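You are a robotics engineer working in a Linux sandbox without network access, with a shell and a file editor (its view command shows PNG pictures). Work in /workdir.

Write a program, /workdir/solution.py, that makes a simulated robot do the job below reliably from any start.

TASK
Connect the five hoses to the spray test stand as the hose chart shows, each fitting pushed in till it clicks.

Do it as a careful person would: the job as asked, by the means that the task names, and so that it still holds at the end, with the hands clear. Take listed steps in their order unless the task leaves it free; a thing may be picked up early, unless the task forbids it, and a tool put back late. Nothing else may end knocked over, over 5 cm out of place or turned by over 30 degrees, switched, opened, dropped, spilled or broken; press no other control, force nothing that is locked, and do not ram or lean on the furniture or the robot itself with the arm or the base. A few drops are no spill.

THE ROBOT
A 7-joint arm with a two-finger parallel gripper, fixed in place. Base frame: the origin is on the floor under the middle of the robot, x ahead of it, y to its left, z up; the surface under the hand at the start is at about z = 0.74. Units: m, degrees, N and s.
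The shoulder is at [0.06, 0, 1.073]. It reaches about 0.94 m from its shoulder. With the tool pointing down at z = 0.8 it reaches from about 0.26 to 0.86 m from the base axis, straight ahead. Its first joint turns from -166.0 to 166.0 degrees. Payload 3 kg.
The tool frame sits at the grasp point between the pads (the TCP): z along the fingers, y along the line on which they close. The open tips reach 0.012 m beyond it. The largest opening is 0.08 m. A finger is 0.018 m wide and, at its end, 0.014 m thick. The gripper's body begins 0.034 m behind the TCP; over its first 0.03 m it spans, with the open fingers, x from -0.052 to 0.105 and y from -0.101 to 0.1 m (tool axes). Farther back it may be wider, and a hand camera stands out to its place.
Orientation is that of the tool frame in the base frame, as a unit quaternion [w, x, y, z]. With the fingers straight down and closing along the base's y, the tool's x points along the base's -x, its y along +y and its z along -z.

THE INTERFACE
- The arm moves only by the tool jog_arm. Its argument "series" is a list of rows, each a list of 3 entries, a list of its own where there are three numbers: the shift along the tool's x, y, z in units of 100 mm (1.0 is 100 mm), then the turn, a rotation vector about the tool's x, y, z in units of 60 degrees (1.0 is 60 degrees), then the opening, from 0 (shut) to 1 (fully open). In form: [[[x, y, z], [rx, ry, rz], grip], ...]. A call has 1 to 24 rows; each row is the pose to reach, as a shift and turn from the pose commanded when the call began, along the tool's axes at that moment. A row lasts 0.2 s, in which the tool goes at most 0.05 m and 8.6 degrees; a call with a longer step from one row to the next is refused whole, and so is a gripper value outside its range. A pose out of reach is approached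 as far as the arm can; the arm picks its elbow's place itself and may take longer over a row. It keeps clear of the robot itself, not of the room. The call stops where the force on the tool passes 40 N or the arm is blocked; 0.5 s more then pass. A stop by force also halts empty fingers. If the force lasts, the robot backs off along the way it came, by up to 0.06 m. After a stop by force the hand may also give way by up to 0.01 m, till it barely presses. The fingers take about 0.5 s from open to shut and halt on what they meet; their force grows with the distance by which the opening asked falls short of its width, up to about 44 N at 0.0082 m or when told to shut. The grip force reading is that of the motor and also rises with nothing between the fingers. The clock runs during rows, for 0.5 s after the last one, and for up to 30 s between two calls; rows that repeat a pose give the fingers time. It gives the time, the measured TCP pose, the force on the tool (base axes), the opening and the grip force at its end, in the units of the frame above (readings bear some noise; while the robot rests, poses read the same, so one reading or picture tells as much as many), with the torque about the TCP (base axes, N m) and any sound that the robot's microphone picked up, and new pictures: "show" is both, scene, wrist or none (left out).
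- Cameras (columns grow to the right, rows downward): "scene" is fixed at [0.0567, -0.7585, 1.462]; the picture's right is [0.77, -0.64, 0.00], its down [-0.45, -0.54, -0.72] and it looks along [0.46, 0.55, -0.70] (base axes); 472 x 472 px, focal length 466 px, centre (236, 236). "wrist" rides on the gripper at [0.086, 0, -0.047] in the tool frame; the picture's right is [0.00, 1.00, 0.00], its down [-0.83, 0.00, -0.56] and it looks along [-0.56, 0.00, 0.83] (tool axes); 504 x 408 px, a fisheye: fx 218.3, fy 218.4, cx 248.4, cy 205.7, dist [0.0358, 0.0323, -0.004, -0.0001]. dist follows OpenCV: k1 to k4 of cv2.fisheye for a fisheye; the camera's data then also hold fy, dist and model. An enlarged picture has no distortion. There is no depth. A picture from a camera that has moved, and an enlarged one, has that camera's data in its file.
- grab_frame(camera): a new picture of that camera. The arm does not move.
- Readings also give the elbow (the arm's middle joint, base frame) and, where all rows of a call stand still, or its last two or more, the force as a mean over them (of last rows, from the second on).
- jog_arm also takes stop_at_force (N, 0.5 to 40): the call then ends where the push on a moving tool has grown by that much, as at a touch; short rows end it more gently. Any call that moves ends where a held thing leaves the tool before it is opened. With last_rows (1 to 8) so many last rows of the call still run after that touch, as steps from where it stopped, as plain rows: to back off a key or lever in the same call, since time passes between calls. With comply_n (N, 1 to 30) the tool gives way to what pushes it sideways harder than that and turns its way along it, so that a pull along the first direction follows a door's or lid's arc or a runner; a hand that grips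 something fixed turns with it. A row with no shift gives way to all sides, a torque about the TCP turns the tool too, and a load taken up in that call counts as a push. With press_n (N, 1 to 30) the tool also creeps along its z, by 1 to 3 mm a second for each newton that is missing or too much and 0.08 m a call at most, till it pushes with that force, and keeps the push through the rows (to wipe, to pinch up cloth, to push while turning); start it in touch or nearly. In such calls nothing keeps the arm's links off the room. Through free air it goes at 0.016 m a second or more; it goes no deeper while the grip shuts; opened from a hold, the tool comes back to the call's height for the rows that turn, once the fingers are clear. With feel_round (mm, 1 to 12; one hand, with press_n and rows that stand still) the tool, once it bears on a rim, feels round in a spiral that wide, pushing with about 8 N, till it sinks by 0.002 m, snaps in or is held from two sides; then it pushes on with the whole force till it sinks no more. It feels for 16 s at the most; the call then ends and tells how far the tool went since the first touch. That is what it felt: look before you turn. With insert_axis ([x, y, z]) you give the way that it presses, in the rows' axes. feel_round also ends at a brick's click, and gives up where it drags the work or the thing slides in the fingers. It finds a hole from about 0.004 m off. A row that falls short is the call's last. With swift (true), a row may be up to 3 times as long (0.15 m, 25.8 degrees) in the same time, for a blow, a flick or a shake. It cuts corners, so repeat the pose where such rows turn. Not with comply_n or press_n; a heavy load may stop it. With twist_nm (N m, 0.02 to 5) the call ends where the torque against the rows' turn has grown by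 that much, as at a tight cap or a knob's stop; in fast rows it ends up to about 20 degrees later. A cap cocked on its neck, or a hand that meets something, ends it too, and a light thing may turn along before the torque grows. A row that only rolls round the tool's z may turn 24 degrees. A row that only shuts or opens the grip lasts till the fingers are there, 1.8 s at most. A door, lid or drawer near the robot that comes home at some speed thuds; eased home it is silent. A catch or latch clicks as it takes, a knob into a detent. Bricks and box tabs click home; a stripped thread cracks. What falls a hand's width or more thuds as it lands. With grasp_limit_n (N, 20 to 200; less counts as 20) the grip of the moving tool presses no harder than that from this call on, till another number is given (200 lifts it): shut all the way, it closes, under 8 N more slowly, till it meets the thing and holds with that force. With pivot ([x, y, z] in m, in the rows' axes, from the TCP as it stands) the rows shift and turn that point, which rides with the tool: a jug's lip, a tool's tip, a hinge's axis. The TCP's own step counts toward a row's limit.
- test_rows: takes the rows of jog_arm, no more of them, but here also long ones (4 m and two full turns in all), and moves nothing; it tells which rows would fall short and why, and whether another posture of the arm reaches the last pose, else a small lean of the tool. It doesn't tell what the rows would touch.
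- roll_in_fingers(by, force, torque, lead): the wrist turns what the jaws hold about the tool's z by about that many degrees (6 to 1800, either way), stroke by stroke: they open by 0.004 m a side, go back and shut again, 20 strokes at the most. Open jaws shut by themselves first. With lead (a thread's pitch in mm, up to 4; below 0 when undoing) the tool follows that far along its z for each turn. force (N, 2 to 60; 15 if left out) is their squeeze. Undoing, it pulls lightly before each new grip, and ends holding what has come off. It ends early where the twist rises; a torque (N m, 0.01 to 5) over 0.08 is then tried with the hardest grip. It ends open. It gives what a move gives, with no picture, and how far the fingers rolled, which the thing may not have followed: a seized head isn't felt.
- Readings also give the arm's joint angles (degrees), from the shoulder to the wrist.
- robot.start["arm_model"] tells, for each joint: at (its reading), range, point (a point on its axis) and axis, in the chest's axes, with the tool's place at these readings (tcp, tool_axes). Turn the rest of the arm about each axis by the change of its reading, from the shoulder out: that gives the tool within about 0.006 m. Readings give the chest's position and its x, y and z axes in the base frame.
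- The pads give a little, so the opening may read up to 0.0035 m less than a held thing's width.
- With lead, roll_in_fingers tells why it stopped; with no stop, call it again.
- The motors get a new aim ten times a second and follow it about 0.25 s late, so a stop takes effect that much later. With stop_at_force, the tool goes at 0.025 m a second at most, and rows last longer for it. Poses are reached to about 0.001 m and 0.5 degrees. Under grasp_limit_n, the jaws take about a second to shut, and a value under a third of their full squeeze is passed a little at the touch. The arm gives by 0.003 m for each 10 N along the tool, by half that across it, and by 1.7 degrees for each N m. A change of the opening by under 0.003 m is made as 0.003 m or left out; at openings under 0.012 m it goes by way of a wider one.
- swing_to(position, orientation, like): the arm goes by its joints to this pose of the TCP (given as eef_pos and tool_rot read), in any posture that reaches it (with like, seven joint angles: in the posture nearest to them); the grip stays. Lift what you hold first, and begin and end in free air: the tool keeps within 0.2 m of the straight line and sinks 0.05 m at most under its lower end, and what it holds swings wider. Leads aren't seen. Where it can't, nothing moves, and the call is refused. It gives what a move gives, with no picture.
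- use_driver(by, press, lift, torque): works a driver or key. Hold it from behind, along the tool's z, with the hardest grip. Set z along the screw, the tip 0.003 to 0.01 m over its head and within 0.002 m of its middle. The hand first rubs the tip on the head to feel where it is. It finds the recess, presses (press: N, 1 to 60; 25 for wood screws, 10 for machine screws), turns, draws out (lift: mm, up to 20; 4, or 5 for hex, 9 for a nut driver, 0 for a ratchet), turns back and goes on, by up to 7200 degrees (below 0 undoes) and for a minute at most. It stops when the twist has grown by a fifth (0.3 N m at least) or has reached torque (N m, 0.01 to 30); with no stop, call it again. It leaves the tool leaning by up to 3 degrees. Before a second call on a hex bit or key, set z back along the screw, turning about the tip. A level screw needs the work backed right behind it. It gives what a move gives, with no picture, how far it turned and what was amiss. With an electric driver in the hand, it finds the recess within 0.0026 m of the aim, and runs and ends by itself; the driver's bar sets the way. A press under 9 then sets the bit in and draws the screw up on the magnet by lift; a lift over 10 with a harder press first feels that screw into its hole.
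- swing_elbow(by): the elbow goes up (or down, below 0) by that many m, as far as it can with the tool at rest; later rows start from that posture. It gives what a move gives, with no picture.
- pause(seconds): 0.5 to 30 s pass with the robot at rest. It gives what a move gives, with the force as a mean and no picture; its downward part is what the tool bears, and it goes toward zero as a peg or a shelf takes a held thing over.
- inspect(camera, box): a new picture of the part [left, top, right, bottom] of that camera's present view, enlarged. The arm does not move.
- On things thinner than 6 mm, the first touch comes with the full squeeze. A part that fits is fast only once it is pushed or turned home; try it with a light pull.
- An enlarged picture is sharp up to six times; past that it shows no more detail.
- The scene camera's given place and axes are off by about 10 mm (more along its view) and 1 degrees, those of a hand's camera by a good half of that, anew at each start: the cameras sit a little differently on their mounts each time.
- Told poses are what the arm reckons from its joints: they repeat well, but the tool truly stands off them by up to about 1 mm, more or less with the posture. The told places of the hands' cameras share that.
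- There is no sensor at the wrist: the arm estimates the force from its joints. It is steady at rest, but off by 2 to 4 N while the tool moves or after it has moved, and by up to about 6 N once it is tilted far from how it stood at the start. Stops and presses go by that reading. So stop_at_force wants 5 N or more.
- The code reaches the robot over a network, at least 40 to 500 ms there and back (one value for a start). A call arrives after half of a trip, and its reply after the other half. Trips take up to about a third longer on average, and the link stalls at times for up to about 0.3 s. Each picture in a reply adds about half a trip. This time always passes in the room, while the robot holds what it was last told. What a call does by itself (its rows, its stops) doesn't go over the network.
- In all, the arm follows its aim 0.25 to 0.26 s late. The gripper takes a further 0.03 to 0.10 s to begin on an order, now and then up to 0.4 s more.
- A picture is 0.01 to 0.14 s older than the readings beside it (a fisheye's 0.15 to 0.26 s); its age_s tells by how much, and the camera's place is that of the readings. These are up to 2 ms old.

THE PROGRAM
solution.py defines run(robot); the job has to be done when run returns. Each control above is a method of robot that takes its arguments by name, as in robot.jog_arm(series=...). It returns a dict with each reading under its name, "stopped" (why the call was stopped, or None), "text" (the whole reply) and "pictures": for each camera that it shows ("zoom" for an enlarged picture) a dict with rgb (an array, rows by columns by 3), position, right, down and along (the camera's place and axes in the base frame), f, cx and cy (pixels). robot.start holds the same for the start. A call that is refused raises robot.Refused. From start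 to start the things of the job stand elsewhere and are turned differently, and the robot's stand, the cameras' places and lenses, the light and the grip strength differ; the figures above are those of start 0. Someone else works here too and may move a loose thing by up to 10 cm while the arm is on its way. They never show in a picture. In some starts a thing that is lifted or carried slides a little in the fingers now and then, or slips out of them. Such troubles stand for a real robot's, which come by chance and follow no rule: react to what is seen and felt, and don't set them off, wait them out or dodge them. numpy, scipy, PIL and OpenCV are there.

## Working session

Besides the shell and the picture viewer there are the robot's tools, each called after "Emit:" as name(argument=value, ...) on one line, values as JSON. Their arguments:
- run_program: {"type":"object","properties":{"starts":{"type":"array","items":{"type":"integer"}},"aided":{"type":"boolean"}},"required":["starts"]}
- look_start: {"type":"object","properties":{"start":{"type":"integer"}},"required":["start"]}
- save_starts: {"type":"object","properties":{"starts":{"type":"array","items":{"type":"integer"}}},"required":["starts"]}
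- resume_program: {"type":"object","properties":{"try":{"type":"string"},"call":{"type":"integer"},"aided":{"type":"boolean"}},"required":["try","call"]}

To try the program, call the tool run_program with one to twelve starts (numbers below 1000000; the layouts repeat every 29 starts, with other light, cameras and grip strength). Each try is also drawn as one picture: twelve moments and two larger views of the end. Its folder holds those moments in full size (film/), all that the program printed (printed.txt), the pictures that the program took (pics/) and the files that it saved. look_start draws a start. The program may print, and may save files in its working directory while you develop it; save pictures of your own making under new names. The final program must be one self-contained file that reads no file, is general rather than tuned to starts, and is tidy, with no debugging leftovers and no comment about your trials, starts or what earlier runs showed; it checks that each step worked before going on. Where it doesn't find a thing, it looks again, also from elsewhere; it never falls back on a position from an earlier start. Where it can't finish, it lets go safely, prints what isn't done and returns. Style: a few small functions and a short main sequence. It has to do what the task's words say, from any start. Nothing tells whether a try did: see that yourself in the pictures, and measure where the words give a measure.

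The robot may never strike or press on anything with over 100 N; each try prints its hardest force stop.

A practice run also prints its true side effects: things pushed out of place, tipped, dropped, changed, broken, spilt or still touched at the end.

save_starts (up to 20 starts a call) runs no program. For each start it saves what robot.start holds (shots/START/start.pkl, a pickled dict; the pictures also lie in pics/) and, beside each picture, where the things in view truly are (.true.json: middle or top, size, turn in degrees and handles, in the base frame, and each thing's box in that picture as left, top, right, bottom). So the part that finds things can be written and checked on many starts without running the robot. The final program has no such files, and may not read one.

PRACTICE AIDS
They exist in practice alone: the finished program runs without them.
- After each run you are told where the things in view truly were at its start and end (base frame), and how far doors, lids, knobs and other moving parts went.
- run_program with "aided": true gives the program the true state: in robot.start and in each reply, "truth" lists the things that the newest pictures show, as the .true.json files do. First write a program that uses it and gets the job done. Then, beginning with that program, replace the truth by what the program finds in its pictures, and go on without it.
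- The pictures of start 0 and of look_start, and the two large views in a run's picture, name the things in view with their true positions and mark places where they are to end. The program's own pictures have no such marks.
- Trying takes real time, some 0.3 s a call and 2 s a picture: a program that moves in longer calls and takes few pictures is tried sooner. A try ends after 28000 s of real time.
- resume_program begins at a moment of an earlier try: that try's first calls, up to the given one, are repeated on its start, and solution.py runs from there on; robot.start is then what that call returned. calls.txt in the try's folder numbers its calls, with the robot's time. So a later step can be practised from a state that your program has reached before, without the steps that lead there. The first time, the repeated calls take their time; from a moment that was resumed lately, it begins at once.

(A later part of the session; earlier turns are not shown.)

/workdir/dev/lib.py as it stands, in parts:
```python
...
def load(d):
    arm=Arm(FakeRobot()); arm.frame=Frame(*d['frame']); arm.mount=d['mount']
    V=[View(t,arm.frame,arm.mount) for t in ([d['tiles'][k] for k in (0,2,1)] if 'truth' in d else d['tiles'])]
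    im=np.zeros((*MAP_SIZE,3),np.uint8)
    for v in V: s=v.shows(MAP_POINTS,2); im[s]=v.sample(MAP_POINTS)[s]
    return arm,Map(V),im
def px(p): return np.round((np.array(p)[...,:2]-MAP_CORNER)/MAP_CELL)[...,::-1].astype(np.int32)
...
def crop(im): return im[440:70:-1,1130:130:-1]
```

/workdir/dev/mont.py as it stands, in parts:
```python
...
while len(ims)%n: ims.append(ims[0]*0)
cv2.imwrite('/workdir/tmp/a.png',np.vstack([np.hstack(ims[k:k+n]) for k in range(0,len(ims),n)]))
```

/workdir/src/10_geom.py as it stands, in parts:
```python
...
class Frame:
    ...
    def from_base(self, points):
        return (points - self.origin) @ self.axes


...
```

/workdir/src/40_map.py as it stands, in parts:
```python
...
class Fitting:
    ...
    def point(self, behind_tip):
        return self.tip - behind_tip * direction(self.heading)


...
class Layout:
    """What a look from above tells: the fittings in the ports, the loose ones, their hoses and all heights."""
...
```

```bash
cd /workdir && cat src/40_map.py dev/lib.py
```

```text
# ---------------------------------------------------------------- finding fittings and hoses

MAP_CORNER, MAP_CELL, MAP_SIZE, MAP_HEIGHT = np.array([-0.40, -0.95]), 0.001, (560, 1260), 0.004
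MAP_POINTS = grid(*(MAP_CORNER[k] + MAP_CELL * np.arange(MAP_SIZE[k]) for k in (0, 1)), MAP_HEIGHT)
HOSE_STEP = 0.005


def map_value(image, points):
    """What an image over the map's cells holds under these points."""
    cells = ((points[..., :2] - MAP_CORNER) / MAP_CELL).reshape(-1, 2).T
    return ndimage.map_coordinates(image, cells, order=1, mode="nearest").reshape(points.shape[:-1])


def colour_layers(view):
    """For each pixel, its shares of the known tints."""
    table = MAP_POINTS[50:390:5, ::5]
    wood = np.median(view.sample(table)[view.shows(table)], axis=0)
    logs = np.log((view.rgb + 10.0) / (wood + 10))
    distance = np.square((logs[..., :2] - logs[..., 1:])[..., None, :] - list(TINTS.values())).sum(-1)
    shares = np.exp((distance.min(-1, keepdims=True) - distance) / 0.08)
    return (shares / shares.sum(-1, keepdims=True)).astype(np.float32)


class Map:
    """The table's colours, as seen in pictures that were all taken from one place."""

    def __init__(self, views):
        self.eye = views[0].position
        layers = np.zeros((*MAP_SIZE, len(TINTS)), np.float32)
        for view in views:
            shown = view.shows(MAP_POINTS, 2)
            layers[shown] = view.sample(MAP_POINTS, colour_layers(view))[shown]
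        self.layers = {name: np.ascontiguousarray(layers[..., index]) for name, index in LAYER.items()}

    def along_sight(self, points, z):
        """Where the lines of sight through these points pass the height z."""
        return self.eye + (points - self.eye) * ((self.eye[2] - z) / (self.eye[2] - points[..., 2]))[..., None]

    def share(self, colour, points):
        return map_value(self.layers[colour], self.along_sight(points, MAP_HEIGHT))


@dataclass(eq=False)
class Fitting:
    colour: str
    tip: np.ndarray
    heading: float
    fit: float
    port: int = None
    mate: "Fitting" = None
    hose: np.ndarray = None

    def point(self, behind_tip):
        return self.tip - behind_tip * direction(self.heading)


def fitting_pattern():
    """Points (from the tip) on a fitting's top and beside it, with the weights of its colour and of grey there."""
    rows = []
    for front, rear, radius, sides, colour, grey in (
            (2, 12, 2.7, (-1, 1), 0, 0.5), (14, 21, 7, (-5, -2.5, 0, 2.5, 5), -0.5, 1),
            (23, 38, 7.5, (-6, -3, 0, 3, 6), 1, 0), (40, 43, 5, (-3, 0, 3), 1, 0), (46, 52, 3, (-1, 1), 0.5, 0),
            (14, 38, 0, (-9, 9), -0.5, 0), (44, 52, 0, (-6.5, 6.5), -0.5, 0), (4, 11, 0, (-5.5, 5.5), -0.3, -0.3)):
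        for back, side in itertools.product(np.arange(front, rear + 0.1, 1.5), sides):
            rows.append((-back / 1000, side / 1000, np.sqrt(max(radius ** 2 - side ** 2, 0)) / 1000, colour, grey))
    rows = np.array(rows)
    return rows[:, :3], rows[:, 3:] / rows[:, 3:].clip(0).sum()


FITTING_POINTS, FITTING_WEIGHTS = fitting_pattern()


def fitting_match(seen, colour, tips, headings):
    """How well fittings with these tips and headings agree with the map (up to 1)."""
    points = tips[:, None] + FITTING_POINTS @ turn("z", headings).transpose(0, 2, 1)
    return seen.share(colour, points) @ FITTING_WEIGHTS[:, 0] + seen.share("grey", points) @ FITTING_WEIGHTS[:, 1]


def fit_fitting(seen, colour, middle):
    """The lying fitting that agrees best with the map, with its coloured body about this middle."""
    poses = np.array([(*middle[:2], heading) for heading in range(0, 360, 15)], float)
    for step in (0.002, 0.001, 0.0004):
        steps = np.array(list(itertools.product(range(-2, 3), repeat=3))) * step * (1, 1, 1500)
        poses = (poses[:, None] + steps[:: 5 if step == 0.002 else 1]).reshape(-1, 3)
        tips = np.c_[poses[:, :2], np.full(len(poses), FITTING_RADIUS)] + 0.032 * direction(poses[:, 2])
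        scores = fitting_match(seen, colour, tips, poses[:, 2])
        best = np.argsort(-scores)[:2]
        poses = poses[best]
    return Fitting(colour, tips[best[0]], wrap(poses[0, 2]), scores[best[0]])


def loose_fittings(seen, colour, plugged=()):
    """The fittings of this colour that lie on the table, the clearest first."""
    thick = cv2.GaussianBlur(seen.layers[colour], None, 4)
    peaks = (thick > 0.64) & (thick == ndimage.maximum_filter(thick, 11)) & (MAP_POINTS[..., 0] < 0.003)
    middles = MAP_POINTS[peaks][np.argsort(-thick[peaks])][:20]
    taken, found = [seen.along_sight(fitting.point(0.03), FITTING_RADIUS) for fitting in plugged], []
    for fitting in sorted((fit_fitting(seen, colour, middle) for middle in middles), key=lambda f: -f.fit):
        if fitting.fit > 0.58 and all(length(fitting.point(0.03) - other) > 0.012 for other in taken):
            taken.append(fitting.point(0.03))
            found.append(fitting)
    return found


def plugged_fitting(seen, port, expected):
    """The fitting that sticks in this port, or None."""
    tips = PORTS[port] + grid(np.arange(0.002, 0.0175, 0.0005), np.arange(-0.002, 0.0021, 0.001), 0.0).reshape(-1, 3)
    scores = {colour: fitting_match(seen, colour, tips, np.zeros(len(tips))) for colour in HOSE_LENGTH}
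    colour = max(scores, key=lambda name: scores[name].max())
    if scores[colour].max() > (0.35 if expected else 0.55):
        return Fitting(colour, tips[scores[colour].argmax()], 0.0, scores[colour].max(), port)


def follow_hose(seen, start, others):
    """Smooth lines of a fitting's colour: for each fitting that one leads to, its cost and its points.

    Under None is the best line of the hose's length, wherever it ends.
    """
    covered = sum(seen.layers[colour] for colour in HOSE_LENGTH if colour != start.colour)
    own = cv2.GaussianBlur(seen.layers[start.colour], None, 2)
    unlike = 1 - np.maximum(np.minimum(own / 0.78, 1), 0.6 * cv2.GaussianBlur(covered, None, 1))
    rears = {other: seen.along_sight(other.point(FITTING_LENGTH), MAP_HEIGHT) for other in [start] + others}
    lines, headings, costs = rears.pop(start)[None, None], np.array([start.heading + 180]), np.zeros(1)
    bends, steps, best = np.array([0, -3, 3, -7, 7, -13, 13, -22, 22]), HOSE_LENGTH[start.colour] / HOSE_STEP, {}
    for step in range(1, int(steps * 1.2)):
        headings = (headings[:, None] + bends).ravel()
        points = np.repeat(lines[:, -1], len(bends), 0) + HOSE_STEP * direction(headings)
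        costs = (costs[:, None] + (bends / 20) ** 2).ravel() + 2 * map_value(unlike, points)
        order = np.argsort(costs)[:900]
        cells = np.round(np.c_[points[order, :2] / 0.0015, headings[order] / 7])
        keep = order[np.sort(np.unique(cells, axis=0, return_index=True)[1])[:250]]
        lines = np.concatenate([lines[keep // len(bends)], points[keep, None]], 1)
        headings, costs = headings[keep], costs[keep]
        if step == int(steps):
            best[None] = (costs[0] + 25, lines[0])
        for other, rear in rears.items():
            totals = (costs + (length(lines[:, -1] - rear) / 0.004) ** 2 + (wrap(headings - other.heading) / 25) ** 2
                      + min(((step - steps) / 4) ** 2, 15))
            if totals.min() < best.get(other, (80,))[0]:
                best[other] = (totals.min(), lines[totals.argmin()])
    return best


def as_charted(one, other):
    return bool(other) and any({one.port, other.port} == set(hose[1:]) for hose in CHART)


def pair_up(seen, fittings):
    """Give each of these fittings, all of one colour, its hose and the mate at that hose's other end."""
    routes = {one: follow_hose(seen, one, [other for other in fittings if other is not one]) for one in fittings}
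    costs = {}
    for order in itertools.permutations(fittings + [None] * (len(fittings) % 2)):
        pairs = frozenset(frozenset(pair) for pair in zip(order[::2], order[1::2]))
        costs[pairs] = sum(routes[one].get(other, (80,))[0] - 20 * as_charted(one, other) for pair in pairs
                           for one, other in itertools.permutations(pair) if one)
    for pair in min(costs, key=costs.get):
        for one, other in itertools.permutations(pair):
            if one:
                one.mate, one.hose = other, routes[one].get(other, routes[one][None])[1]


def lift_hose(seen, fitting):
    """Place a fitting's hose at its true height: it comes down to the table from a port."""
    along = np.arange(len(fitting.hose)) * HOSE_STEP
    from_port = np.ones(len(along))
    for end, distance in ((fitting, along), (fitting.mate, along[::-1])):
        if end and end.port is not None:
            from_port = np.minimum(from_port, distance)
    fitting.hose = seen.along_sight(fitting.hose, np.interp(from_port, (0.01, 0.1), (PORT_HEIGHT, HOSE_RADIUS)))


def draw_line(image, points, radius, value):
    cells = np.round((np.array(points)[:, :2] - MAP_CORNER) / MAP_CELL)[:, ::-1].astype(np.int32)
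    cv2.polylines(image, [cells], False, float(value), round(2 * radius / MAP_CELL))


def height_map(seen, fittings):
    """How high things stand over each cell of the map, widened by a margin."""
    heights = np.float32(2 * HOSE_RADIUS) * (sum(seen.layers[colour] for colour in HOSE_LENGTH) > 0.5)
    lines = [((f.tip, f.point(NIPPLE)), HOSE_RADIUS) for f in fittings]
    lines += [((f.point(0.02), f.point(0.035)), FITTING_RADIUS) for f in fittings]
    lines += [(pair, HOSE_RADIUS) for f in fittings if f.port is not None for pair in zip(f.hose[:16], f.hose[1:])]
    for points, radius in sorted(lines, key=lambda line: line[0][0][2] + line[1]):
        draw_line(heights, points, radius, points[0][2] + radius)
    for x0, x1, y0, y1, top, *_ in PARTS + [(0, 0.008, y - 0.011, y + 0.011, 0.047) for y in PORTS[:, 1]]:
        (i0, j0), (i1, j1) = np.round(([(x0, y0), (x1, y1)] - MAP_CORNER) / MAP_CELL).astype(int)
        heights[i0:i1 + 1, j0:j1 + 1] = np.maximum(heights[i0:i1 + 1, j0:j1 + 1], top)
    return cv2.dilate(heights, cv2.getStructuringElement(cv2.MORPH_ELLIPSE, (5, 5)))


class Layout:
    """What a look from above tells: the fittings in the ports, the loose ones, their hoses and all heights."""

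    def __init__(self, seen, clicked=()):
        found = (plugged_fitting(seen, port, port in clicked) for port in range(len(PORTS)))
        self.plugged = {fitting.port: fitting for fitting in found if fitting}
        self.loose = []
        for colour in HOSE_LENGTH:
            plugged = [fitting for fitting in self.plugged.values() if fitting.colour == colour]
            missing = 2 * sum(hose[0] == colour for hose in CHART) - len(plugged)
            loose = loose_fittings(seen, colour, plugged)[:max(missing, 0)]
            pair_up(seen, plugged + loose)
            self.loose += loose
        fittings = self.loose + list(self.plugged.values())
        for fitting in fittings:
            lift_hose(seen, fitting)
        self.heights = height_map(seen, fittings)

    def room_beside(self, fitting):
        """For each cell of the map, the distance to the nearest thing other than this fitting and its hose."""
        free = np.uint8(self.heights == 0)
        draw_line(free, fitting.hose, 0.007, 1)
        draw_line(free, (fitting.tip, fitting.point(0.038)), 0.012, 1)
        return cv2.distanceTransform(free, cv2.DIST_L2, 5) * MAP_CELL
import pickle,glob,time,sys
exec(''.join(open(f).read() for f in sorted(glob.glob('/workdir/src/*.py'))))
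np.set_printoptions(precision=3,suppress=True,linewidth=200)
class FakeRobot: start={'width':0.08,'pictures':{}}
def load(d):
    arm=Arm(FakeRobot()); arm.frame=Frame(*d['frame']); arm.mount=d['mount']
    V=[View(t,arm.frame,arm.mount) for t in ([d['tiles'][k] for k in (0,2,1)] if 'truth' in d else d['tiles'])]
    im=np.zeros((*MAP_SIZE,3),np.uint8)
    for v in V: s=v.shows(MAP_POINTS,2); im[s]=v.sample(MAP_POINTS)[s]
    return arm,Map(V),im
def px(p): return np.round((np.array(p)[...,:2]-MAP_CORNER)/MAP_CELL)[...,::-1].astype(np.int32)
def draw_hand(im,pose,opening,col,body=True):
    for s in (1,-1):
        q=np.array([[-9,0,12],[9,0,12],[9,14,12],[-9,14,12]])/1e3+(0,opening/2,0)
        cv2.polylines(im,[px(pose.position+(q*(1,s,1))@pose.axes.T)],True,col,1)
    q=np.array([[0,0,0],[0.04,0,0]]); cv2.polylines(im,[px(pose.position+q@pose.axes.T)],False,col,1)
def crop(im): return im[440:70:-1,1130:130:-1]
```

```bash
cd /workdir && for s in 16 20; do echo "== $s"; grep -E "PRINT|plug |lay_out|rake_out|unplug|home|pull_out" runs/019_start$s/log.txt | cut -c1-170; done
```

```text
== 16
  36    52 rake_out blue(-42,-154,h88,f0.92) s60 P(-32.4,-258.6,14.4|0,10,0) P(-100.0,-258.6,14.4|0,10,0)
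  51    78 rake_out blue(-84,-154,h79,f0.93) s60 P(-88.5,-257.3,14.4|0,10,0) P(-142.5,-257.3,14.4|0,10,0)
  68   106 lay_out H(blue(-39,-598,h-77,f0.92),30,False) P(-57.1,-527.6,14.4|-32,10,0) o39 P(-155.0,-540.0,14.4|-75,10,0)
  89   145 plug blue(-137,-612,h-77,f0.92) 7 (0, 0)
 114   189      home True 12.5 [0.3 1.7] 6 6 8 10 13 14 17 18 16 17 18 5 [-5. -4. -2.] j6 44
 122   198 lay_out H(blue(-102,-134,h82,f0.93),160,False) P(-140.1,-334.5,13.0|127,0,0) o39 P(-170.0,-375.0,13.0|135,0,0)
 131   222 PRINT Setback: the fingers stand 18 mm apart
 141   234 lay_out H(blue(-103,-139,h71,f0.92),150,False) P(-148.0,-327.2,14.4|130,10,0) o39 P(-170.0,-375.0,14.4|135,10,0)
 150   255 PRINT Setback: the fingers stand 16 mm apart
 160   268 lay_out H(blue(-106,-143,h72,f0.93),150,False) P(-153.0,-330.8,13.0|129,0,0) o39 P(-170.0,-375.0,13.0|150,0,0)
 169   292 PRINT Setback: the fingers stand 17 mm apart
 179   305 lay_out H(blue(-107,-147,h68,f0.92),140,False) P(-160.1,-322.7,13.0|131,0,0) o39 P(-215.0,-360.0,13.0|120,0,0)
 187   327 PRINT Setback: the fingers stand 18 mm apart
 197   340 lay_out H(blue(-112,-148,h70,f0.93),145,False) P(-163.5,-330.6,13.0|133,0,0) o39 P(-185.0,-375.0,13.0|135,0,0)
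 206   361 PRINT Setback: the fingers stand 10 mm apart
 216   374 lay_out H(blue(-117,-155,h69,f0.93),140,True) P(-169.7,-331.6,13.0|295,0,0) o27 P(-185.0,-375.0,13.0|315,0,0)
 224   390 PRINT Setback: the fingers stand 10 mm apart
 234   401 lay_out H(blue(-115,-155,h67,f0.93),145,False) P(-170.2,-334.0,14.4|119,10,0) o27 P(-185.0,-390.0,14.4|135,10,0)
 241   418 PRINT Setback: the fingers stand 10 mm apart
 251   430 lay_out H(blue(-116,-158,h64,f0.93),130,False) P(-174.7,-319.7,13.0|131,0,0) o39 P(-200.0,-360.0,13.0|150,0,0)
 260   453 PRINT Setback: the fingers stand 17 mm apart
 270   465 lay_out H(green(-59,73,h79,f0.92),20,False) P(-70.1,13.1,14.4|107,-10,0) o27 P(-125.0,45.0,14.4|104,-10,0)
 291   503 lay_out H(green(-137,114,h103,f0.90),20,True) P(-121.2,54.7,13.0|283,0,0) o15 P(-140.0,45.0,13.0|270,0,0)
 312   541 lay_out H(green(-142,111,h100,f0.92),30,False) P(-128.2,40.7,13.0|100,0,0) o15 P(-125.0,45.0,13.0|105,0,0)
 332   577 plug red(-79,-644,h-79,f0.92) 8 (14, 0)
 356   619      home True 12.5 [-0.2 -0.3] 7 6 8 11 13 13 16 18 15 16 17 5 [-6. -1. -0.] j6 34
 364   628 PRINT Setback: the hose cannot be got at
 369   634 PRINT Setback: the hose cannot be got at
 374   640 PRINT Setback: the hose cannot be got at
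 379   646 PRINT Setback: the hose cannot be got at
 384   652 PRINT Setback: the hose cannot be got at
 389   658 PRINT Setback: the hose cannot be got at
 394   665 lay_out H(blue(-121,-155,h71,f0.93),345,True) P(-66.6,-480.5,14.4|335,10,0) o20 P(-110.0,-465.0,14.4|345,10,0)
 403   683 PRINT Setback: the fingers stand 0 mm apart
 411   691 lay_out H(blue(-121,-155,h70,f0.93),345,True) P(-66.3,-480.1,14.4|334,10,0) o20 P(-80.0,-435.0,14.4|315,10,0)
 420   710 PRINT Setback: the fingers stand 0 mm apart
 428   718 PRINT Setback: the hose cannot be got at
 433   724 PRINT Setback: the hose cannot be got at
 438   730 PRINT Setback: the hose cannot be got at
 443   736 lay_out H(green(-143,115,h102,f0.92),15,True) P(-128.0,61.4,13.0|304,0,0) o20 P(-155.0,30.0,13.0|300,0,0)
 464   772 lay_out H(green(-181,94,h118,f0.90),20,True) P(-147.7,41.5,13.0|291,0,0) o20 P(-170.0,45.0,13.0|255,0,0)
 472   790 PRINT Setback: no clear way was found
 482   801 lay_out H(green(-168,100,h110,f0.92),20,False) P(-142.2,44.1,13.0|115,0,0) o15 P(-155.0,45.0,13.0|105,0,0)
 501   835 lay_out H(yellow(-79,-86,h56,f0.89),20,True) P(-115.0,-139.2,13.0|249,0,0) o20 P(-185.0,-120.0,13.0|255,0,0)
 522   874 plug yellow(-234,-518,h-96,f0.89) 9 (10, -8)
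 550   927      home True 13.4 [0.7 0.8] 7 9 7 9 11 15 16 19 19 19 17 19 5 [-5. -4. -2.] j6 45
 558   936 plug blue(-113,-151,h73,f0.93) 3 (10, 0)
 584   980      home True 11.3 [-0.3  0.3] 6 7 11 13 16 18 16 17 17 3 [-4. -0. -3.] j6 18
 592   989 lay_out H(red(-184,-292,h103,f0.93),30,False) P(-174.1,-366.2,13.0|100,0,0) o20 P(-215.0,-360.0,13.0|120,0,0)
 595   997 PRINT Setback: the hose is no longer where it was
 600  1003 lay_out H(red(-183,-292,h103,f0.92),35,False) P(-172.9,-371.0,13.0|96,0,0) o20 P(-215.0,-390.0,13.0|105,0,0)
 603  1011 PRINT Setback: the hose is no longer where it was
 608  1017 lay_out H(red(-184,-292,h103,f0.92),35,False) P(-174.6,-371.4,13.0|100,0,0) o20 P(-215.0,-390.0,13.0|105,0,0)
 611  1025 PRINT Setback: the hose is no longer where it was
 616  1031 lay_out H(red(-183,-291,h103,f0.92),30,False) P(-172.6,-366.2,13.0|114,0,0) o27 P(-215.0,-375.0,13.0|120,0,0)
 619  1040 PRINT Setback: the hose is no longer where it was
 624  1046 lay_out H(red(-184,-291,h103,f0.92),35,True) P(-173.8,-371.4,13.0|281,0,0) o20 P(-200.0,-390.0,13.0|330,0,0)
 627  1053 PRINT Setback: the hose is no longer where it was
 632  1058 lay_out H(red(-184,-291,h103,f0.92),35,False) P(-172.2,-371.2,13.0|99,0,0) o20 P(-215.0,-390.0,13.0|105,0,0)
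 635  1067 PRINT Setback: the hose is no longer where it was
 640  1072 lay_out H(red(-183,-292,h103,f0.93),35,True) P(-172.6,-370.6,13.0|296,0,0) o27 P(-200.0,-390.0,13.0|315,0,0)
 643  1079 PRINT Setback: the hose is no longer where it was
 648  1084 lay_out H(red(-184,-292,h103,f0.93),40,False) P(-174.1,-375.7,13.0|100,0,0) o20 P(-215.0,-375.0,13.0|119,0,0)
 651  1092 PRINT Setback: the hose is no longer where it was
 656  1098 lay_out H(yellow(-175,-206,h88,f0.72),15,True) P(-181.0,-265.0,13.0|294,0,0) o39 P(-245.0,-300.0,13.0|300,0,0)
 663  1117 PRINT Setback: the fingers stand 17 mm apart
 673  1128 lay_out H(yellow(-184,-208,h88,f0.82),115,False) P(-176.8,-366.9,13.0|74,0,0) o27 P(-230.0,-435.0,13.0|105,0,0)
 692  1164 lay_out H(yellow(-229,-279,h81,f0.80),80,True) P(-201.3,-393.3,13.0|323,0,0) o20 P(-215.0,-450.0,13.0|315,0,0)
 711  1197 plug green(-149,-308,h-77,f0.92) 2 (10, 0)
 735  1242      home True 10.4 [-0.1  0.4] 6 8 12 14 16 16 16 16 4 [-4.  1.  0.] j6 10
 743  1250 plug green(-188,8,h111,f0.92) 1 (26, 0)
 767  1295      home True 11.0 [0.  0.1] 5 7 10 12 15 16 14 14 16 2 [-3.  1.  0.] j6 6
 775  1305 lay_out H(red(-242,-371,h88,f0.90),165,True) P(-158.6,-538.9,13.0|350,0,0) o15 P(-125.0,-570.0,13.0|360,0,0)
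 795  1339 lay_out H(red(-233,-403,h94,f0.89),175,False) P(-142.4,-575.6,13.0|-162,0,0) o20 P(-110.0,-585.0,13.0|-150,0,0)
 814  1376 lay_out H(red(-218,-437,h88,f0.88),60,False) P(-217.5,-543.6,13.0|116,0,0) o20 P(-170.0,-405.0,13.0|105,0,0)
 825  1402 PRINT Setback: stopped in row 5: the force on the tool changed by as much as was asked; the commanded pose now lies on the row's line, as far along as the tool
 835  1417 lay_out H(red(-190,-367,h84,f0.91),25,False) P(-198.7,-438.8,13.0|126,0,0) o39 P(-245.0,-450.0,13.0|135,0,0)
 844  1438 PRINT Setback: the fingers stand 8 mm apart
 854  1450 lay_out H(red(-212,-369,h98,f0.89),20,True) P(-202.5,-435.4,13.0|291,0,0) o20 P(-245.0,-435.0,13.0|330,0,0)
 857  1458 PRINT Setback: the hose is no longer where it was
 862  1462 lay_out H(red(-212,-369,h99,f0.90),20,False) P(-203.0,-435.4,14.4|111,-10,0) o20 P(-170.0,-375.0,14.4|119,-10,0)
 865  1471 PRINT Setback: the hose is no longer where it was
 870  1477 lay_out H(red(-212,-369,h98,f0.91),20,False) P(-202.8,-434.3,13.0|111,0,0) o20 P(-260.0,-450.0,13.0|120,0,0)
 873  1486 PRINT Setback: the hose is no longer where it was
 878  1492 lay_out H(red(-212,-370,h99,f0.91),20,True) P(-203.0,-434.6,13.0|291,0,0) o20 P(-245.0,-450.0,13.0|330,0,0)
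 881  1499 PRINT Setback: the hose is no longer where it was
 886  1503 lay_out H(yellow(-256,-242,h97,f0.82),150,True) P(-206.4,-428.5,13.0|274,0,0) o27 P(-230.0,-480.0,13.0|300,0,0)
 907  1540 lay_out H(yellow(-272,-290,h96,f0.84),165,False) P(-229.5,-490.7,13.0|102,0,0) o27 P(-155.0,-510.0,13.0|105,0,0)
 928  1579 lay_out H(yellow(-220,-310,h79,f0.89),25,True) P(-233.7,-379.7,13.0|287,0,0) o27 P(-200.0,-285.0,13.0|285,0,0)
 949  1617 lay_out H(red(-212,-307,h112,f0.66),80,False) P(-172.7,-426.2,13.0|114,0,0) o20 P(-215.0,-480.0,13.0|120,0,0)
 958  1640 PRINT Setback: the fingers stand 8 mm apart
 968  1652 lay_out H(red(-214,-308,h109,f0.82),30,True) P(-188.2,-379.9,14.4|274,-10,0) o20 P(-215.0,-375.0,14.4|300,-10,0)
 971  1659 PRINT Setback: the hose is no longer where it was
 976  1664 lay_out H(red(-214,-309,h109,f0.82),30,True) P(-188.2,-380.3,13.0|259,0,0) o27 P(-230.0,-405.0,13.0|300,0,0)
 979  1671 PRINT Setback: the hose is no longer where it was
 984  1676 lay_out H(yellow(-209,-219,h96,f0.89),105,True) P(-165.3,-359.7,14.4|347,10,0) o39 P(-215.0,-420.0,14.4|300,10,0)
1005  1715 plug yellow(-211,-222,h100,f0.89) 6 (0, 0)
1033  1766      home True 12.4 [-0.1  0.8] 8 7 10 13 15 16 19 21 18 18 20 7 [-7. -1. -2.] j6 38
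1041  1775 lay_out H(red(-210,-310,h96,f0.92),55,False) P(-195.0,-409.3,13.0|114,0,0) o20 P(-170.0,-390.0,13.0|104,0,0)
1044  1783 PRINT Setback: the hose is no longer where it was
1049  1789 lay_out H(red(-209,-310,h96,f0.93),55,False) P(-194.6,-409.3,13.0|115,0,0) o20 P(-170.0,-390.0,13.0|104,0,0)
1052  1798 PRINT Setback: the hose is no longer where it was
1057  1804 lay_out H(red(-210,-310,h96,f0.92),55,False) P(-195.0,-409.3,13.0|114,0,0) o20 P(-170.0,-390.0,13.0|105,0,0)
1060  1812 PRINT Setback: the hose is no longer where it was
1065  1819 lay_out H(red(-209,-309,h96,f0.92),55,True) P(-195.2,-409.6,13.0|294,0,0) o20 P(-230.0,-435.0,13.0|315,0,0)
1068  1826 PRINT Setback: the hose is no longer where it was
1073  1831 lay_out H(red(-210,-309,h96,f0.92),50,False) P(-196.2,-404.4,13.0|132,0,0) o27 P(-230.0,-420.0,13.0|135,0,0)
1076  1840 PRINT Setback: the hose is no longer where it was
1081  1846 lay_out H(red(-209,-309,h96,f0.92),45,True) P(-196.6,-399.2,13.0|311,0,0) o27 P(-170.0,-390.0,13.0|285,0,0)
1084  1854 PRINT Setback: the hose is no longer where it was
1089  1858 lay_out H(red(-210,-310,h97,f0.92),60,False) P(-195.1,-414.4,13.0|118,0,0) o20 P(-170.0,-390.0,13.0|105,0,0)
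1092  1866 PRINT Setback: the hose is no longer where it was
1097  1873 lay_out H(red(-210,-310,h96,f0.92),55,False) P(-195.8,-409.0,13.0|114,0,0) o20 P(-230.0,-450.0,13.0|135,0,0)
1100  1881 PRINT Setback: the hose is no longer where it was
1100  1881 PRINT Not connected: LEFT IN, METER L, METER IN
== 20
  36    42 rake_out red(-34,-630,h-91,f0.91) s45 P(-17.4,-543.3,14.4|0,10,0) P(-100.0,-543.3,14.4|0,10,0)
  42    53 PRINT Setback: something lies under the fingers
  50    60 rake_out red(-34,-630,h-91,f0.90) s45 P(-17.5,-542.9,14.4|0,10,0) P(-100.0,-542.9,14.4|0,10,0)
  56    71 PRINT Setback: something lies under the fingers
  64    78 rake_out red(-34,-630,h-91,f0.90) s45 P(-17.7,-543.3,14.9|0,15,0) P(-100.0,-543.3,14.9|0,15,0)
  81   102 rake_out red(-100,-630,h-85,f0.90) s60 P(-89.2,-528.6,14.4|0,10,0) P(-143.2,-528.6,14.4|0,10,0)
  97   124 rake_out red(-29,-278,h56,f0.91) s50 P(-54.9,-357.0,13.0|0,0,0) P(-122.9,-357.0,13.0|0,0,0)
 114   147 PRINT Setback: the hose cannot be got at
 120   153 PRINT Setback: the hose cannot be got at
 125   158 PRINT Setback: the hose cannot be got at
 130   163 lay_out H(green(-96,-238,h-97,f0.92),50,True) P(-81.4,-143.3,13.0|36,0,0) o39 P(-170.0,-180.0,13.0|90,0,0)
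 151   196 lay_out H(yellow(-27,-188,h50,f0.89),20,False) P(-67.7,-237.5,14.4|33,10,0) o20 P(-215.0,-195.0,14.4|74,10,0)
 170   229 plug yellow(-176,-711,h-84,f0.72) 9 (16, 0)
 196   267      home True 12.0 [0.3 0.1] 3 6 8 10 13 16 18 15 15 1 [-2. -7. -2.] j6 44
 204   274 lay_out H(yellow(-249,-245,h109,f0.75),15,False) P(-230.4,-301.6,14.4|91,-10,0) o20 P(-260.0,-315.0,14.4|120,-10,0)
 212   292 PRINT Setback: the fingers stand 9 mm apart
 222   301 lay_out H(yellow(-243,-244,h99,f0.82),345,True) P(-106.2,-602.3,13.0|348,0,0) o27 P(-95.0,-645.0,13.0|375,0,0)
 225   308 PRINT Setback: the hose is no longer where it was
 230   312 lay_out H(yellow(-243,-245,h99,f0.79),355,False) P(-99.7,-607.4,13.0|142,0,0) o15 P(-95.0,-585.0,13.0|135,0,0)
 239   328 PRINT Setback: the fingers stand 0 mm apart
 247   337 lay_out H(yellow(-244,-244,h101,f0.78),355,True) P(-100.7,-609.2,13.0|325,0,0) o15 P(-95.0,-645.0,13.0|375,0,0)
 250   342 PRINT Setback: the hose is no longer where it was
 255   346 lay_out H(yellow(-244,-244,h101,f0.78),340,True) P(-110.7,-600.4,13.0|355,0,0) o39 P(-95.0,-645.0,13.0|375,0,0)
 258   353 PRINT Setback: the hose is no longer where it was
 263   357 lay_out H(yellow(-244,-244,h101,f0.78),350,True) P(-104.1,-606.6,13.0|350,0,0) o27 P(-95.0,-645.0,13.0|375,0,0)
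 266   363 PRINT Setback: the hose is no longer where it was
 271   366 lay_out H(yellow(-244,-245,h99,f0.87),260,False) P(-153.8,-532.8,14.4|75,10,0) o39 P(-125.0,-555.0,14.4|150,10,0)
 280   381 PRINT Setback: the fingers stand 14 mm apart
 290   390 lay_out H(yellow(-245,-246,h103,f0.88),95,False) P(-211.4,-381.9,14.4|103,10,0) o15 P(-230.0,-450.0,14.4|105,10,0)
 311   422 plug red(-86,-258,h69,f0.93) 5 (6, 0)
 336   457      home True 12.1 [-0.2 -1.2] 3 7 10 13 14 16 16 15 16 3 [-3.  0. -1.] j6 29
 344   464 lay_out H(red(-141,-631,h-85,f0.90),170,False) P(-124.0,-421.7,13.0|-112,0,0) o15 P(-110.0,-405.0,13.0|-105,0,0)
 365   495 lay_out H(red(-139,-616,h-83,f0.89),185,False) P(-125.1,-394.0,13.0|-141,0,0) o20 P(-80.0,-405.0,13.0|-120,0,0)
 386   528 lay_out H(red(-140,-620,h-83,f0.90),170,False) P(-128.8,-411.2,13.0|-117,0,0) o15 P(-110.0,-390.0,13.0|-105,0,0)
 406   559 lay_out H(red(-140,-606,h-80,f0.90),180,True) P(-129.4,-390.9,13.0|48,0,0) o15 P(-110.0,-390.0,13.0|75,0,0)
 427   589 lay_out H(red(-140,-618,h-85,f0.88),180,False) P(-124.6,-400.1,13.0|-124,0,0) o15 P(-110.0,-390.0,13.0|-105,0,0)
 446   619 lay_out H(red(-140,-616,h-85,f0.88),170,False) P(-130.0,-407.3,14.4|-119,-10,0) o15 P(-110.0,-405.0,14.4|-105,-10,0)
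 452   630 PRINT Setback: something lies under the fingers
 459   636 lay_out H(red(-140,-617,h-84,f0.89),185,False) P(-124.1,-393.9,13.0|-109,0,0) o20 P(-80.0,-405.0,13.0|-119,0,0)
 468   651 PRINT Setback: the fingers stand 0 mm apart
 476   659 lay_out H(red(-139,-619,h-82,f0.90),185,False) P(-123.2,-395.7,13.0|-139,0,0) o20 P(-95.0,-390.0,13.0|-120,0,0)
 484   674 PRINT Setback: the fingers stand 0 mm apart
 492   682 plug yellow(-258,-314,h101,f0.83) 6 (0, 0)
 516   722      home True 12.1 [-0.3 -0.3] 3 4 7 11 13 15 18 17 16 3 [-3. -3. -2.] j6 43
 524   729 lay_out H(red(-137,-612,h-77,f0.73),180,False) P(-126.6,-395.8,13.0|-123,0,0) o15 P(-125.0,-375.0,13.0|-135,0,0)
 545   761 lay_out H(red(-143,-597,h-77,f0.89),180,False) P(-135.9,-383.4,13.0|-133,0,0) o15 P(-110.0,-375.0,13.0|-105,0,0)
 554   776 PRINT Setback: the fingers stand 0 mm apart
 562   784 lay_out H(red(-143,-597,h-78,f0.89),180,False) P(-135.9,-383.3,13.0|-135,0,0) o15 P(-110.0,-375.0,13.0|-105,0,0)
 571   800 PRINT Setback: the fingers stand 0 mm apart
 579   808 lay_out H(red(-143,-598,h-76,f0.87),180,False) P(-133.4,-385.2,13.0|-136,0,0) o15 P(-110.0,-390.0,13.0|-105,0,0)
 582   815 PRINT Setback: the hose is no longer where it was
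 587   820 lay_out H(red(-143,-598,h-78,f0.88),190,False) P(-127.0,-378.8,13.0|-144,0,0) o15 P(-110.0,-375.0,13.0|-135,0,0)
 590   827 PRINT Setback: the hose is no longer where it was
 595   832 lay_out H(red(-143,-598,h-78,f0.87),175,True) P(-137.7,-388.9,13.0|32,0,0) o20 P(-110.0,-390.0,13.0|75,0,0)
 603   845 PRINT Setback: the fingers stand 0 mm apart
 611   852 lay_out H(red(-142,-598,h-76,f0.89),185,True) P(-134.0,-378.0,13.0|61,0,0) o20 P(-110.0,-375.0,13.0|60,0,0)
 618   864 PRINT Setback: the fingers stand 0 mm apart
 626   871 lay_out H(red(-143,-598,h-76,f0.88),190,True) P(-129.6,-375.6,13.0|70,0,0) o27 P(-110.0,-375.0,13.0|60,0,0)
 629   877 PRINT Setback: the hose is no longer where it was
 634   881 plug green(-194,-271,h-106,f0.93) 2 (22, 0)
 657   918      home True 11.6 [ 0.3 -1.1] 5 7 8 10 12 16 16 15 18 1 [-2. -2. -3.] j6 -1
 665   925 plug green(-90,25,h72,f0.92) 1 (26, 0)
 690   960      home True 12.2 [ 0.1 -0.4] 3 5 7 10 15 17 15 13 16 1 [-2.  1. -4.] j6 -7
 698   968 lay_out H(red(-143,-598,h-78,f0.87),180,False) P(-135.8,-384.1,13.0|-134,0,0) o15 P(-110.0,-375.0,13.0|-105,0,0)
 707   983 PRINT Setback: the fingers stand 0 mm apart
 715   992 lay_out H(red(-142,-598,h-76,f0.88),175,False) P(-138.4,-387.9,13.0|-144,0,0) o20 P(-110.0,-375.0,13.0|-105,0,0)
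 721  1004 PRINT Setback: something lies under the fingers
 728  1012 lay_out H(red(-143,-598,h-76,f0.88),185,True) P(-132.2,-380.2,13.0|44,0,0) o15 P(-110.0,-375.0,13.0|60,0,0)
 737  1026 PRINT Setback: the fingers stand 0 mm apart
 745  1032 lay_out H(red(-143,-599,h-77,f0.88),80,False) P(-160.9,-478.4,14.4|-132,10,0) o39 P(-200.0,-450.0,14.4|-105,10,0)
 757  1054 PRINT Setback: stopped in row 3: the force on the tool changed by as much as was asked; the commanded pose now lies on the row's line, as far along as the tool
 767  1066 lay_out H(red(-221,-591,h-108,f0.91),85,True) P(-175.0,-473.2,13.0|54,0,0) o20 P(-110.0,-450.0,13.0|75,0,0)
 770  1072 PRINT Setback: the hose is no longer where it was
 775  1075 lay_out H(red(-221,-591,h-108,f0.92),85,True) P(-175.0,-473.2,13.0|44,0,0) o27 P(-215.0,-405.0,13.0|60,0,0)
 778  1081 PRINT Setback: the hose is no longer where it was
 783  1084 lay_out H(red(-222,-591,h-109,f0.92),85,False) P(-176.3,-471.9,13.0|-127,0,0) o20 P(-110.0,-450.0,13.0|-105,0,0)
 786  1091 PRINT Setback: the hose is no longer where it was
 791  1096 lay_out H(red(-222,-591,h-108,f0.92),85,True) P(-176.1,-471.7,13.0|54,0,0) o20 P(-110.0,-465.0,13.0|75,0,0)
 794  1102 PRINT Setback: the hose is no longer where it was
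 799  1106 plug yellow(-214,-132,h117,f0.89) 0 (10, 0)
 825  1147      home True 12.6 [-0.2  0.4] 6 7 10 12 13 16 18 16 18 0 [-1.  4. -5.] j6 17
 833  1155 plug red(-220,-592,h-106,f0.91) 8 (0, 0)
 859  1194      home True 12.3 [0.3 0.3] 6 9 8 12 14 16 19 15 15 2 [-2. -6. -2.] j6 53
 867  1200 plug yellow(-187,-406,h-93,f0.89) 4 (0, 0)
 889  1235      home True 11.8 [ 0.  -0.8] 5 8 9 11 16 17 16 15 3 [-4.  1. -3.] j6 37
 897  1243 plug blue(-256,-560,h-121,f0.89) 7 (0, 0)
 922  1282      home True 12.7 [0.3 0.6] 6 7 10 11 15 18 20 15 16 17 0 [-0. -4. -5.] j6 48
 930  1289 lay_out H(blue(-112,-120,h80,f0.71),45,False) P(-128.4,-208.1,13.0|106,0,0) o27 P(-170.0,-210.0,13.0|120,0,0)
 941  1308 PRINT Setback: stopped in row 3: the force on the tool changed by as much as was asked; the commanded pose now lies on the row's line, as far along as the tool
 951  1320 lay_out H(blue(-141,-117,h88,f0.93),25,False) P(-143.4,-186.3,13.0|101,0,0) o20 P(-185.0,-210.0,13.0|105,0,0)
 954  1326 PRINT Setback: the hose is no longer where it was
 959  1330 lay_out H(blue(-141,-117,h88,f0.92),30,True) P(-142.7,-191.3,13.0|280,0,0) o20 P(-185.0,-195.0,13.0|300,0,0)
 962  1336 PRINT Setback: the hose is no longer where it was
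 967  1340 lay_out H(blue(-141,-117,h88,f0.92),25,True) P(-141.9,-186.6,13.0|301,0,0) o27 P(-185.0,-225.0,13.0|300,0,0)
 970  1346 PRINT Setback: the hose is no longer where it was
 975  1350 lay_out H(blue(-141,-117,h88,f0.92),35,True) P(-144.3,-196.6,13.0|280,0,0) o20 P(-185.0,-240.0,13.0|285,0,0)
 978  1356 PRINT Setback: the hose is no longer where it was
 983  1360 lay_out H(blue(-141,-117,h88,f0.93),25,False) P(-143.4,-186.8,13.0|116,0,0) o27 P(-185.0,-210.0,13.0|105,0,0)
 986  1366 PRINT Setback: the hose is no longer where it was
 991  1371 lay_out H(blue(-141,-117,h88,f0.93),30,True) P(-142.6,-190.8,13.0|280,0,0) o20 P(-185.0,-225.0,13.0|285,0,0)
 994  1377 PRINT Setback: the hose is no longer where it was
 999  1382 lay_out H(blue(-141,-117,h88,f0.93),30,False) P(-143.1,-191.0,13.0|102,0,0) o20 P(-170.0,-210.0,13.0|135,0,0)
1002  1387 PRINT Setback: the hose is no longer where it was
1007  1392 lay_out H(blue(-141,-117,h88,f0.93),25,True) P(-142.3,-185.8,13.0|283,0,0) o20 P(-185.0,-210.0,13.0|285,0,0)
1010  1398 PRINT Setback: the hose is no longer where it was
1015  1402 lay_out H(blue(-145,-117,h94,f0.92),25,False) P(-143.6,-186.2,13.0|115,0,0) o27 P(-200.0,-225.0,13.0|135,0,0)
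1018  1408 PRINT Setback: the hose is no longer where it was
1023  1413 lay_out H(blue(-141,-117,h88,f0.93),30,False) P(-142.8,-191.3,13.0|101,0,0) o20 P(-215.0,-210.0,13.0|105,0,0)
1026  1419 PRINT Setback: the hose is no longer where it was
1031  1423 lay_out H(blue(-141,-117,h88,f0.93),35,True) P(-143.0,-196.0,13.0|279,0,0) o20 P(-185.0,-225.0,13.0|285,0,0)
1034  1429 PRINT Setback: the hose is no longer where it was
1039  1433 lay_out H(blue(-141,-117,h88,f0.93),40,True) P(-143.3,-201.7,13.0|278,0,0) o20 P(-185.0,-210.0,13.0|285,0,0)
1042  1440 PRINT Setback: the hose is no longer where it was
1047  1444 lay_out H(blue(-142,-117,h88,f0.92),30,False) P(-143.2,-191.8,13.0|102,0,0) o20 P(-215.0,-240.0,13.0|150,0,0)
1050  1450 PRINT Setback: the hose is no longer where it was
1055  1454 lay_out H(blue(-141,-117,h88,f0.92),40,True) P(-143.3,-201.8,13.0|279,0,0) o20 P(-185.0,-210.0,13.0|285,0,0)
1058  1460 PRINT Setback: the hose is no longer where it was
1063  1465 lay_out H(blue(-141,-117,h88,f0.93),20,False) P(-142.9,-180.8,13.0|117,0,0) o27 P(-200.0,-210.0,13.0|105,0,0)
1072  1482 PRINT Setback: stopped in row 3: the force on the tool changed by as much as was asked; the commanded pose now lies on the row's line, as far along as the tool
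1082  1495 lay_out H(blue(-143,-124,h81,f0.93),25,True) P(-152.9,-192.4,13.0|290,0,0) o27 P(-200.0,-225.0,13.0|300,0,0)
1085  1501 PRINT Setback: the hose is no longer where it was
1090  1505 PRINT Not connected: FILTER OUT
```

```bash
cd /workdir && cat > dev/show.py <<'EOF'
# usage: python dev/show.py run n1 n2 ... -> tmp/a.png, maps with traced hoses and robot circles
exec(open('/workdir/dev/lib.py').read())
def render(path, scale=0.8):
    d=pickle.load(open(path,'rb')); arm,seen,im=load(d)
    lay=Layout(seen); im=im.copy()
    base=arm.frame.from_base(np.zeros(3))
    for r in (0.35,0.41,0.78): cv2.circle(im,tuple(int(v) for v in px(base)),int(r*1000),(255,255,255),1)
    for f in lay.loose+list(lay.plugged.values()):
        cv2.polylines(im,[px(f.hose)],False,(0,0,0),1)
        cv2.line(im,tuple(int(v) for v in px(f.tip)),tuple(int(v) for v in px(f.point(0.045))),(255,0,255),1)
    out=np.ascontiguousarray(crop(im)); cv2.putText(out,path[-22:-4]+' c%d'%d['call'],(5,18),0,0.55,(255,255,255),1)
    return cv2.resize(out,None,fx=scale,fy=scale,interpolation=cv2.INTER_AREA)
if __name__=='__main__':
    ims=[render('/workdir/runs/%s/map%03d.pkl'%(sys.argv[1],int(n))) for n in sys.argv[2:]]
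    if len(ims)%2 and len(ims)>1: ims.append(ims[0]*0)
    im=ims[0] if len(ims)==1 else np.vstack([np.hstack(ims[i:i+2]) for i in range(0,len(ims),2)])
    cv2.imwrite('/workdir/tmp/a.png',im[...,::-1])
EOF
python dev/show.py 019_start29 2 6 8 10 24 28
```

```text
(no output)
```

View /workdir/tmp/a.png

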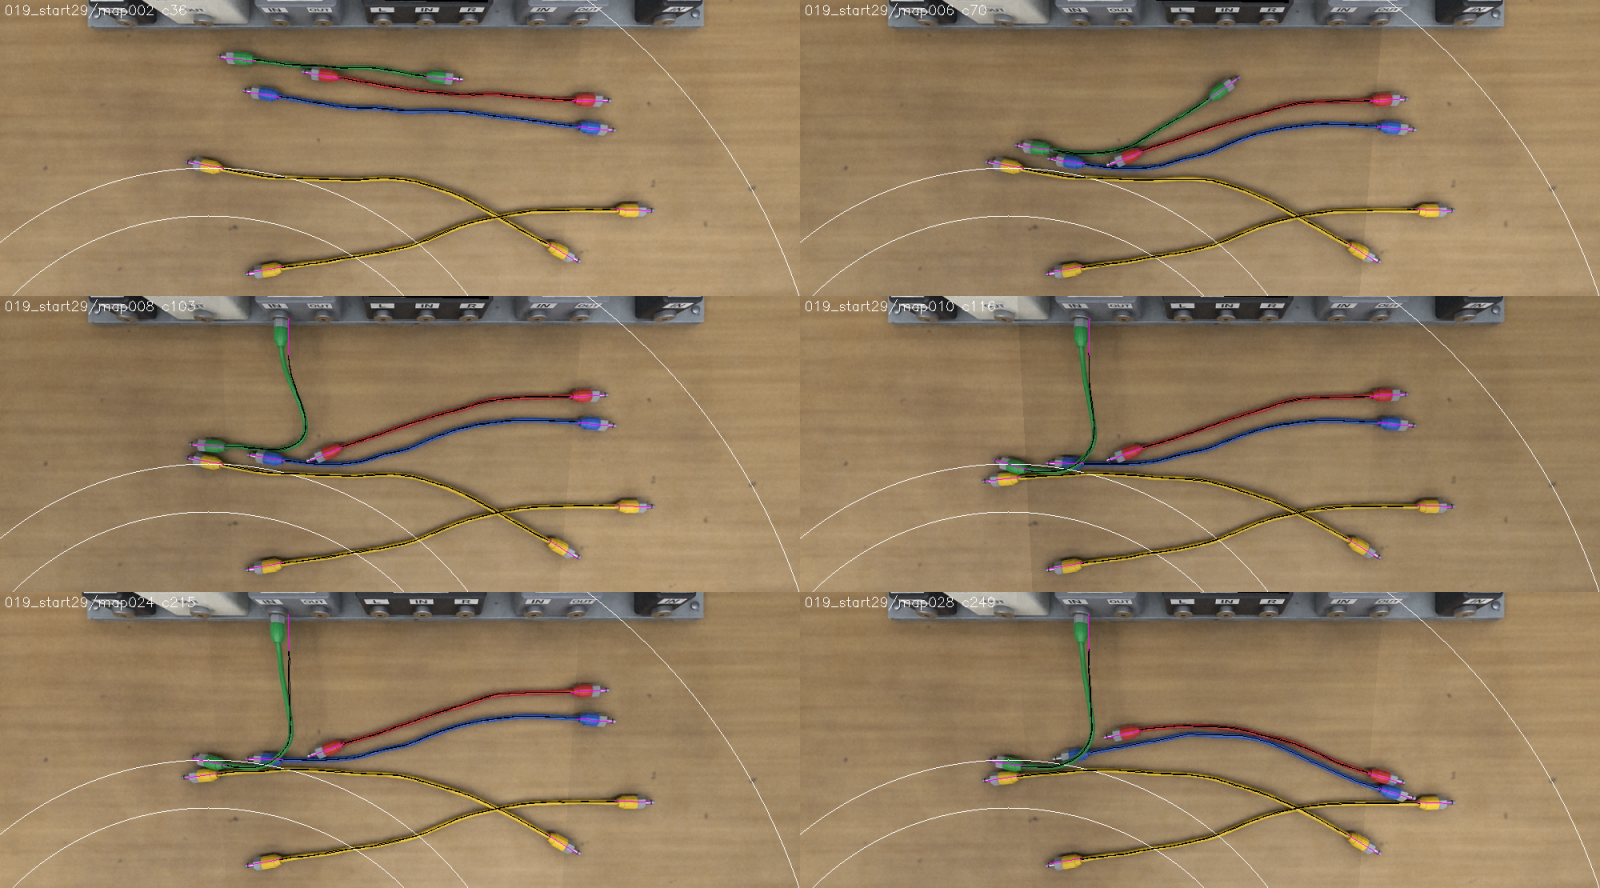

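```bash
cd /workdir && grep LAYOUT runs/019_start16/log.txt | awk '{printf "%s:%s ", $1,$4}'; echo; grep LAYOUT runs/019_start20/log.txt | awk '{printf "%s:%s ", $1,$4}'
```

```text
36:2 51:4 68:6 89:8 122:10 141:12 160:14 179:16 197:18 216:20 234:22 251:24 270:26 291:28 312:30 332:32 364:34 369:35 374:36 379:37 384:38 389:39 394:40 411:42 428:44 433:45 438:46 443:47 464:49 482:51 501:53 522:55 558:57 592:59 600:61 608:63 616:65 624:67 632:69 640:71 648:73 656:75 673:77 692:79 711:81 743:83 775:85 795:87 814:89 835:91 854:93 862:95 870:97 878:99 886:101 907:103 928:105 949:107 968:109 976:111 984:113 1005:115 1041:117 1049:119 1057:121 1065:123 1073:125 1081:127 1089:129 1097:131 
36:2 50:4 64:6 81:8 97:10 114:12 120:13 125:14 130:15 151:17 170:19 204:21 222:23 230:25 247:27 255:29 263:31 271:33 290:35 311:37 344:39 365:41 386:43 406:45 427:47 446:49 459:51 476:53 492:55 524:57 545:59 562:61 579:63 587:65 595:67 611:69 626:71 634:73 665:75 698:77 715:79 728:81 745:83 767:85 775:87 783:89 791:91 799:93 833:95 867:97 897:99 930:101 951:103 959:105 967:107 975:109 983:111 991:113 999:115 1007:117 1015:119 1023:121 1031:123 1039:125 1047:127 1055:129 1063:131 1082:133 1090:135 
```

```bash
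cd /workdir && python dev/show.py 019_start16 2 6 10 34 59 85 && cp tmp/a.png tmp/b.png && python dev/show.py 019_start20 2 12 19 39 101 103
```

```text
(no output)
```

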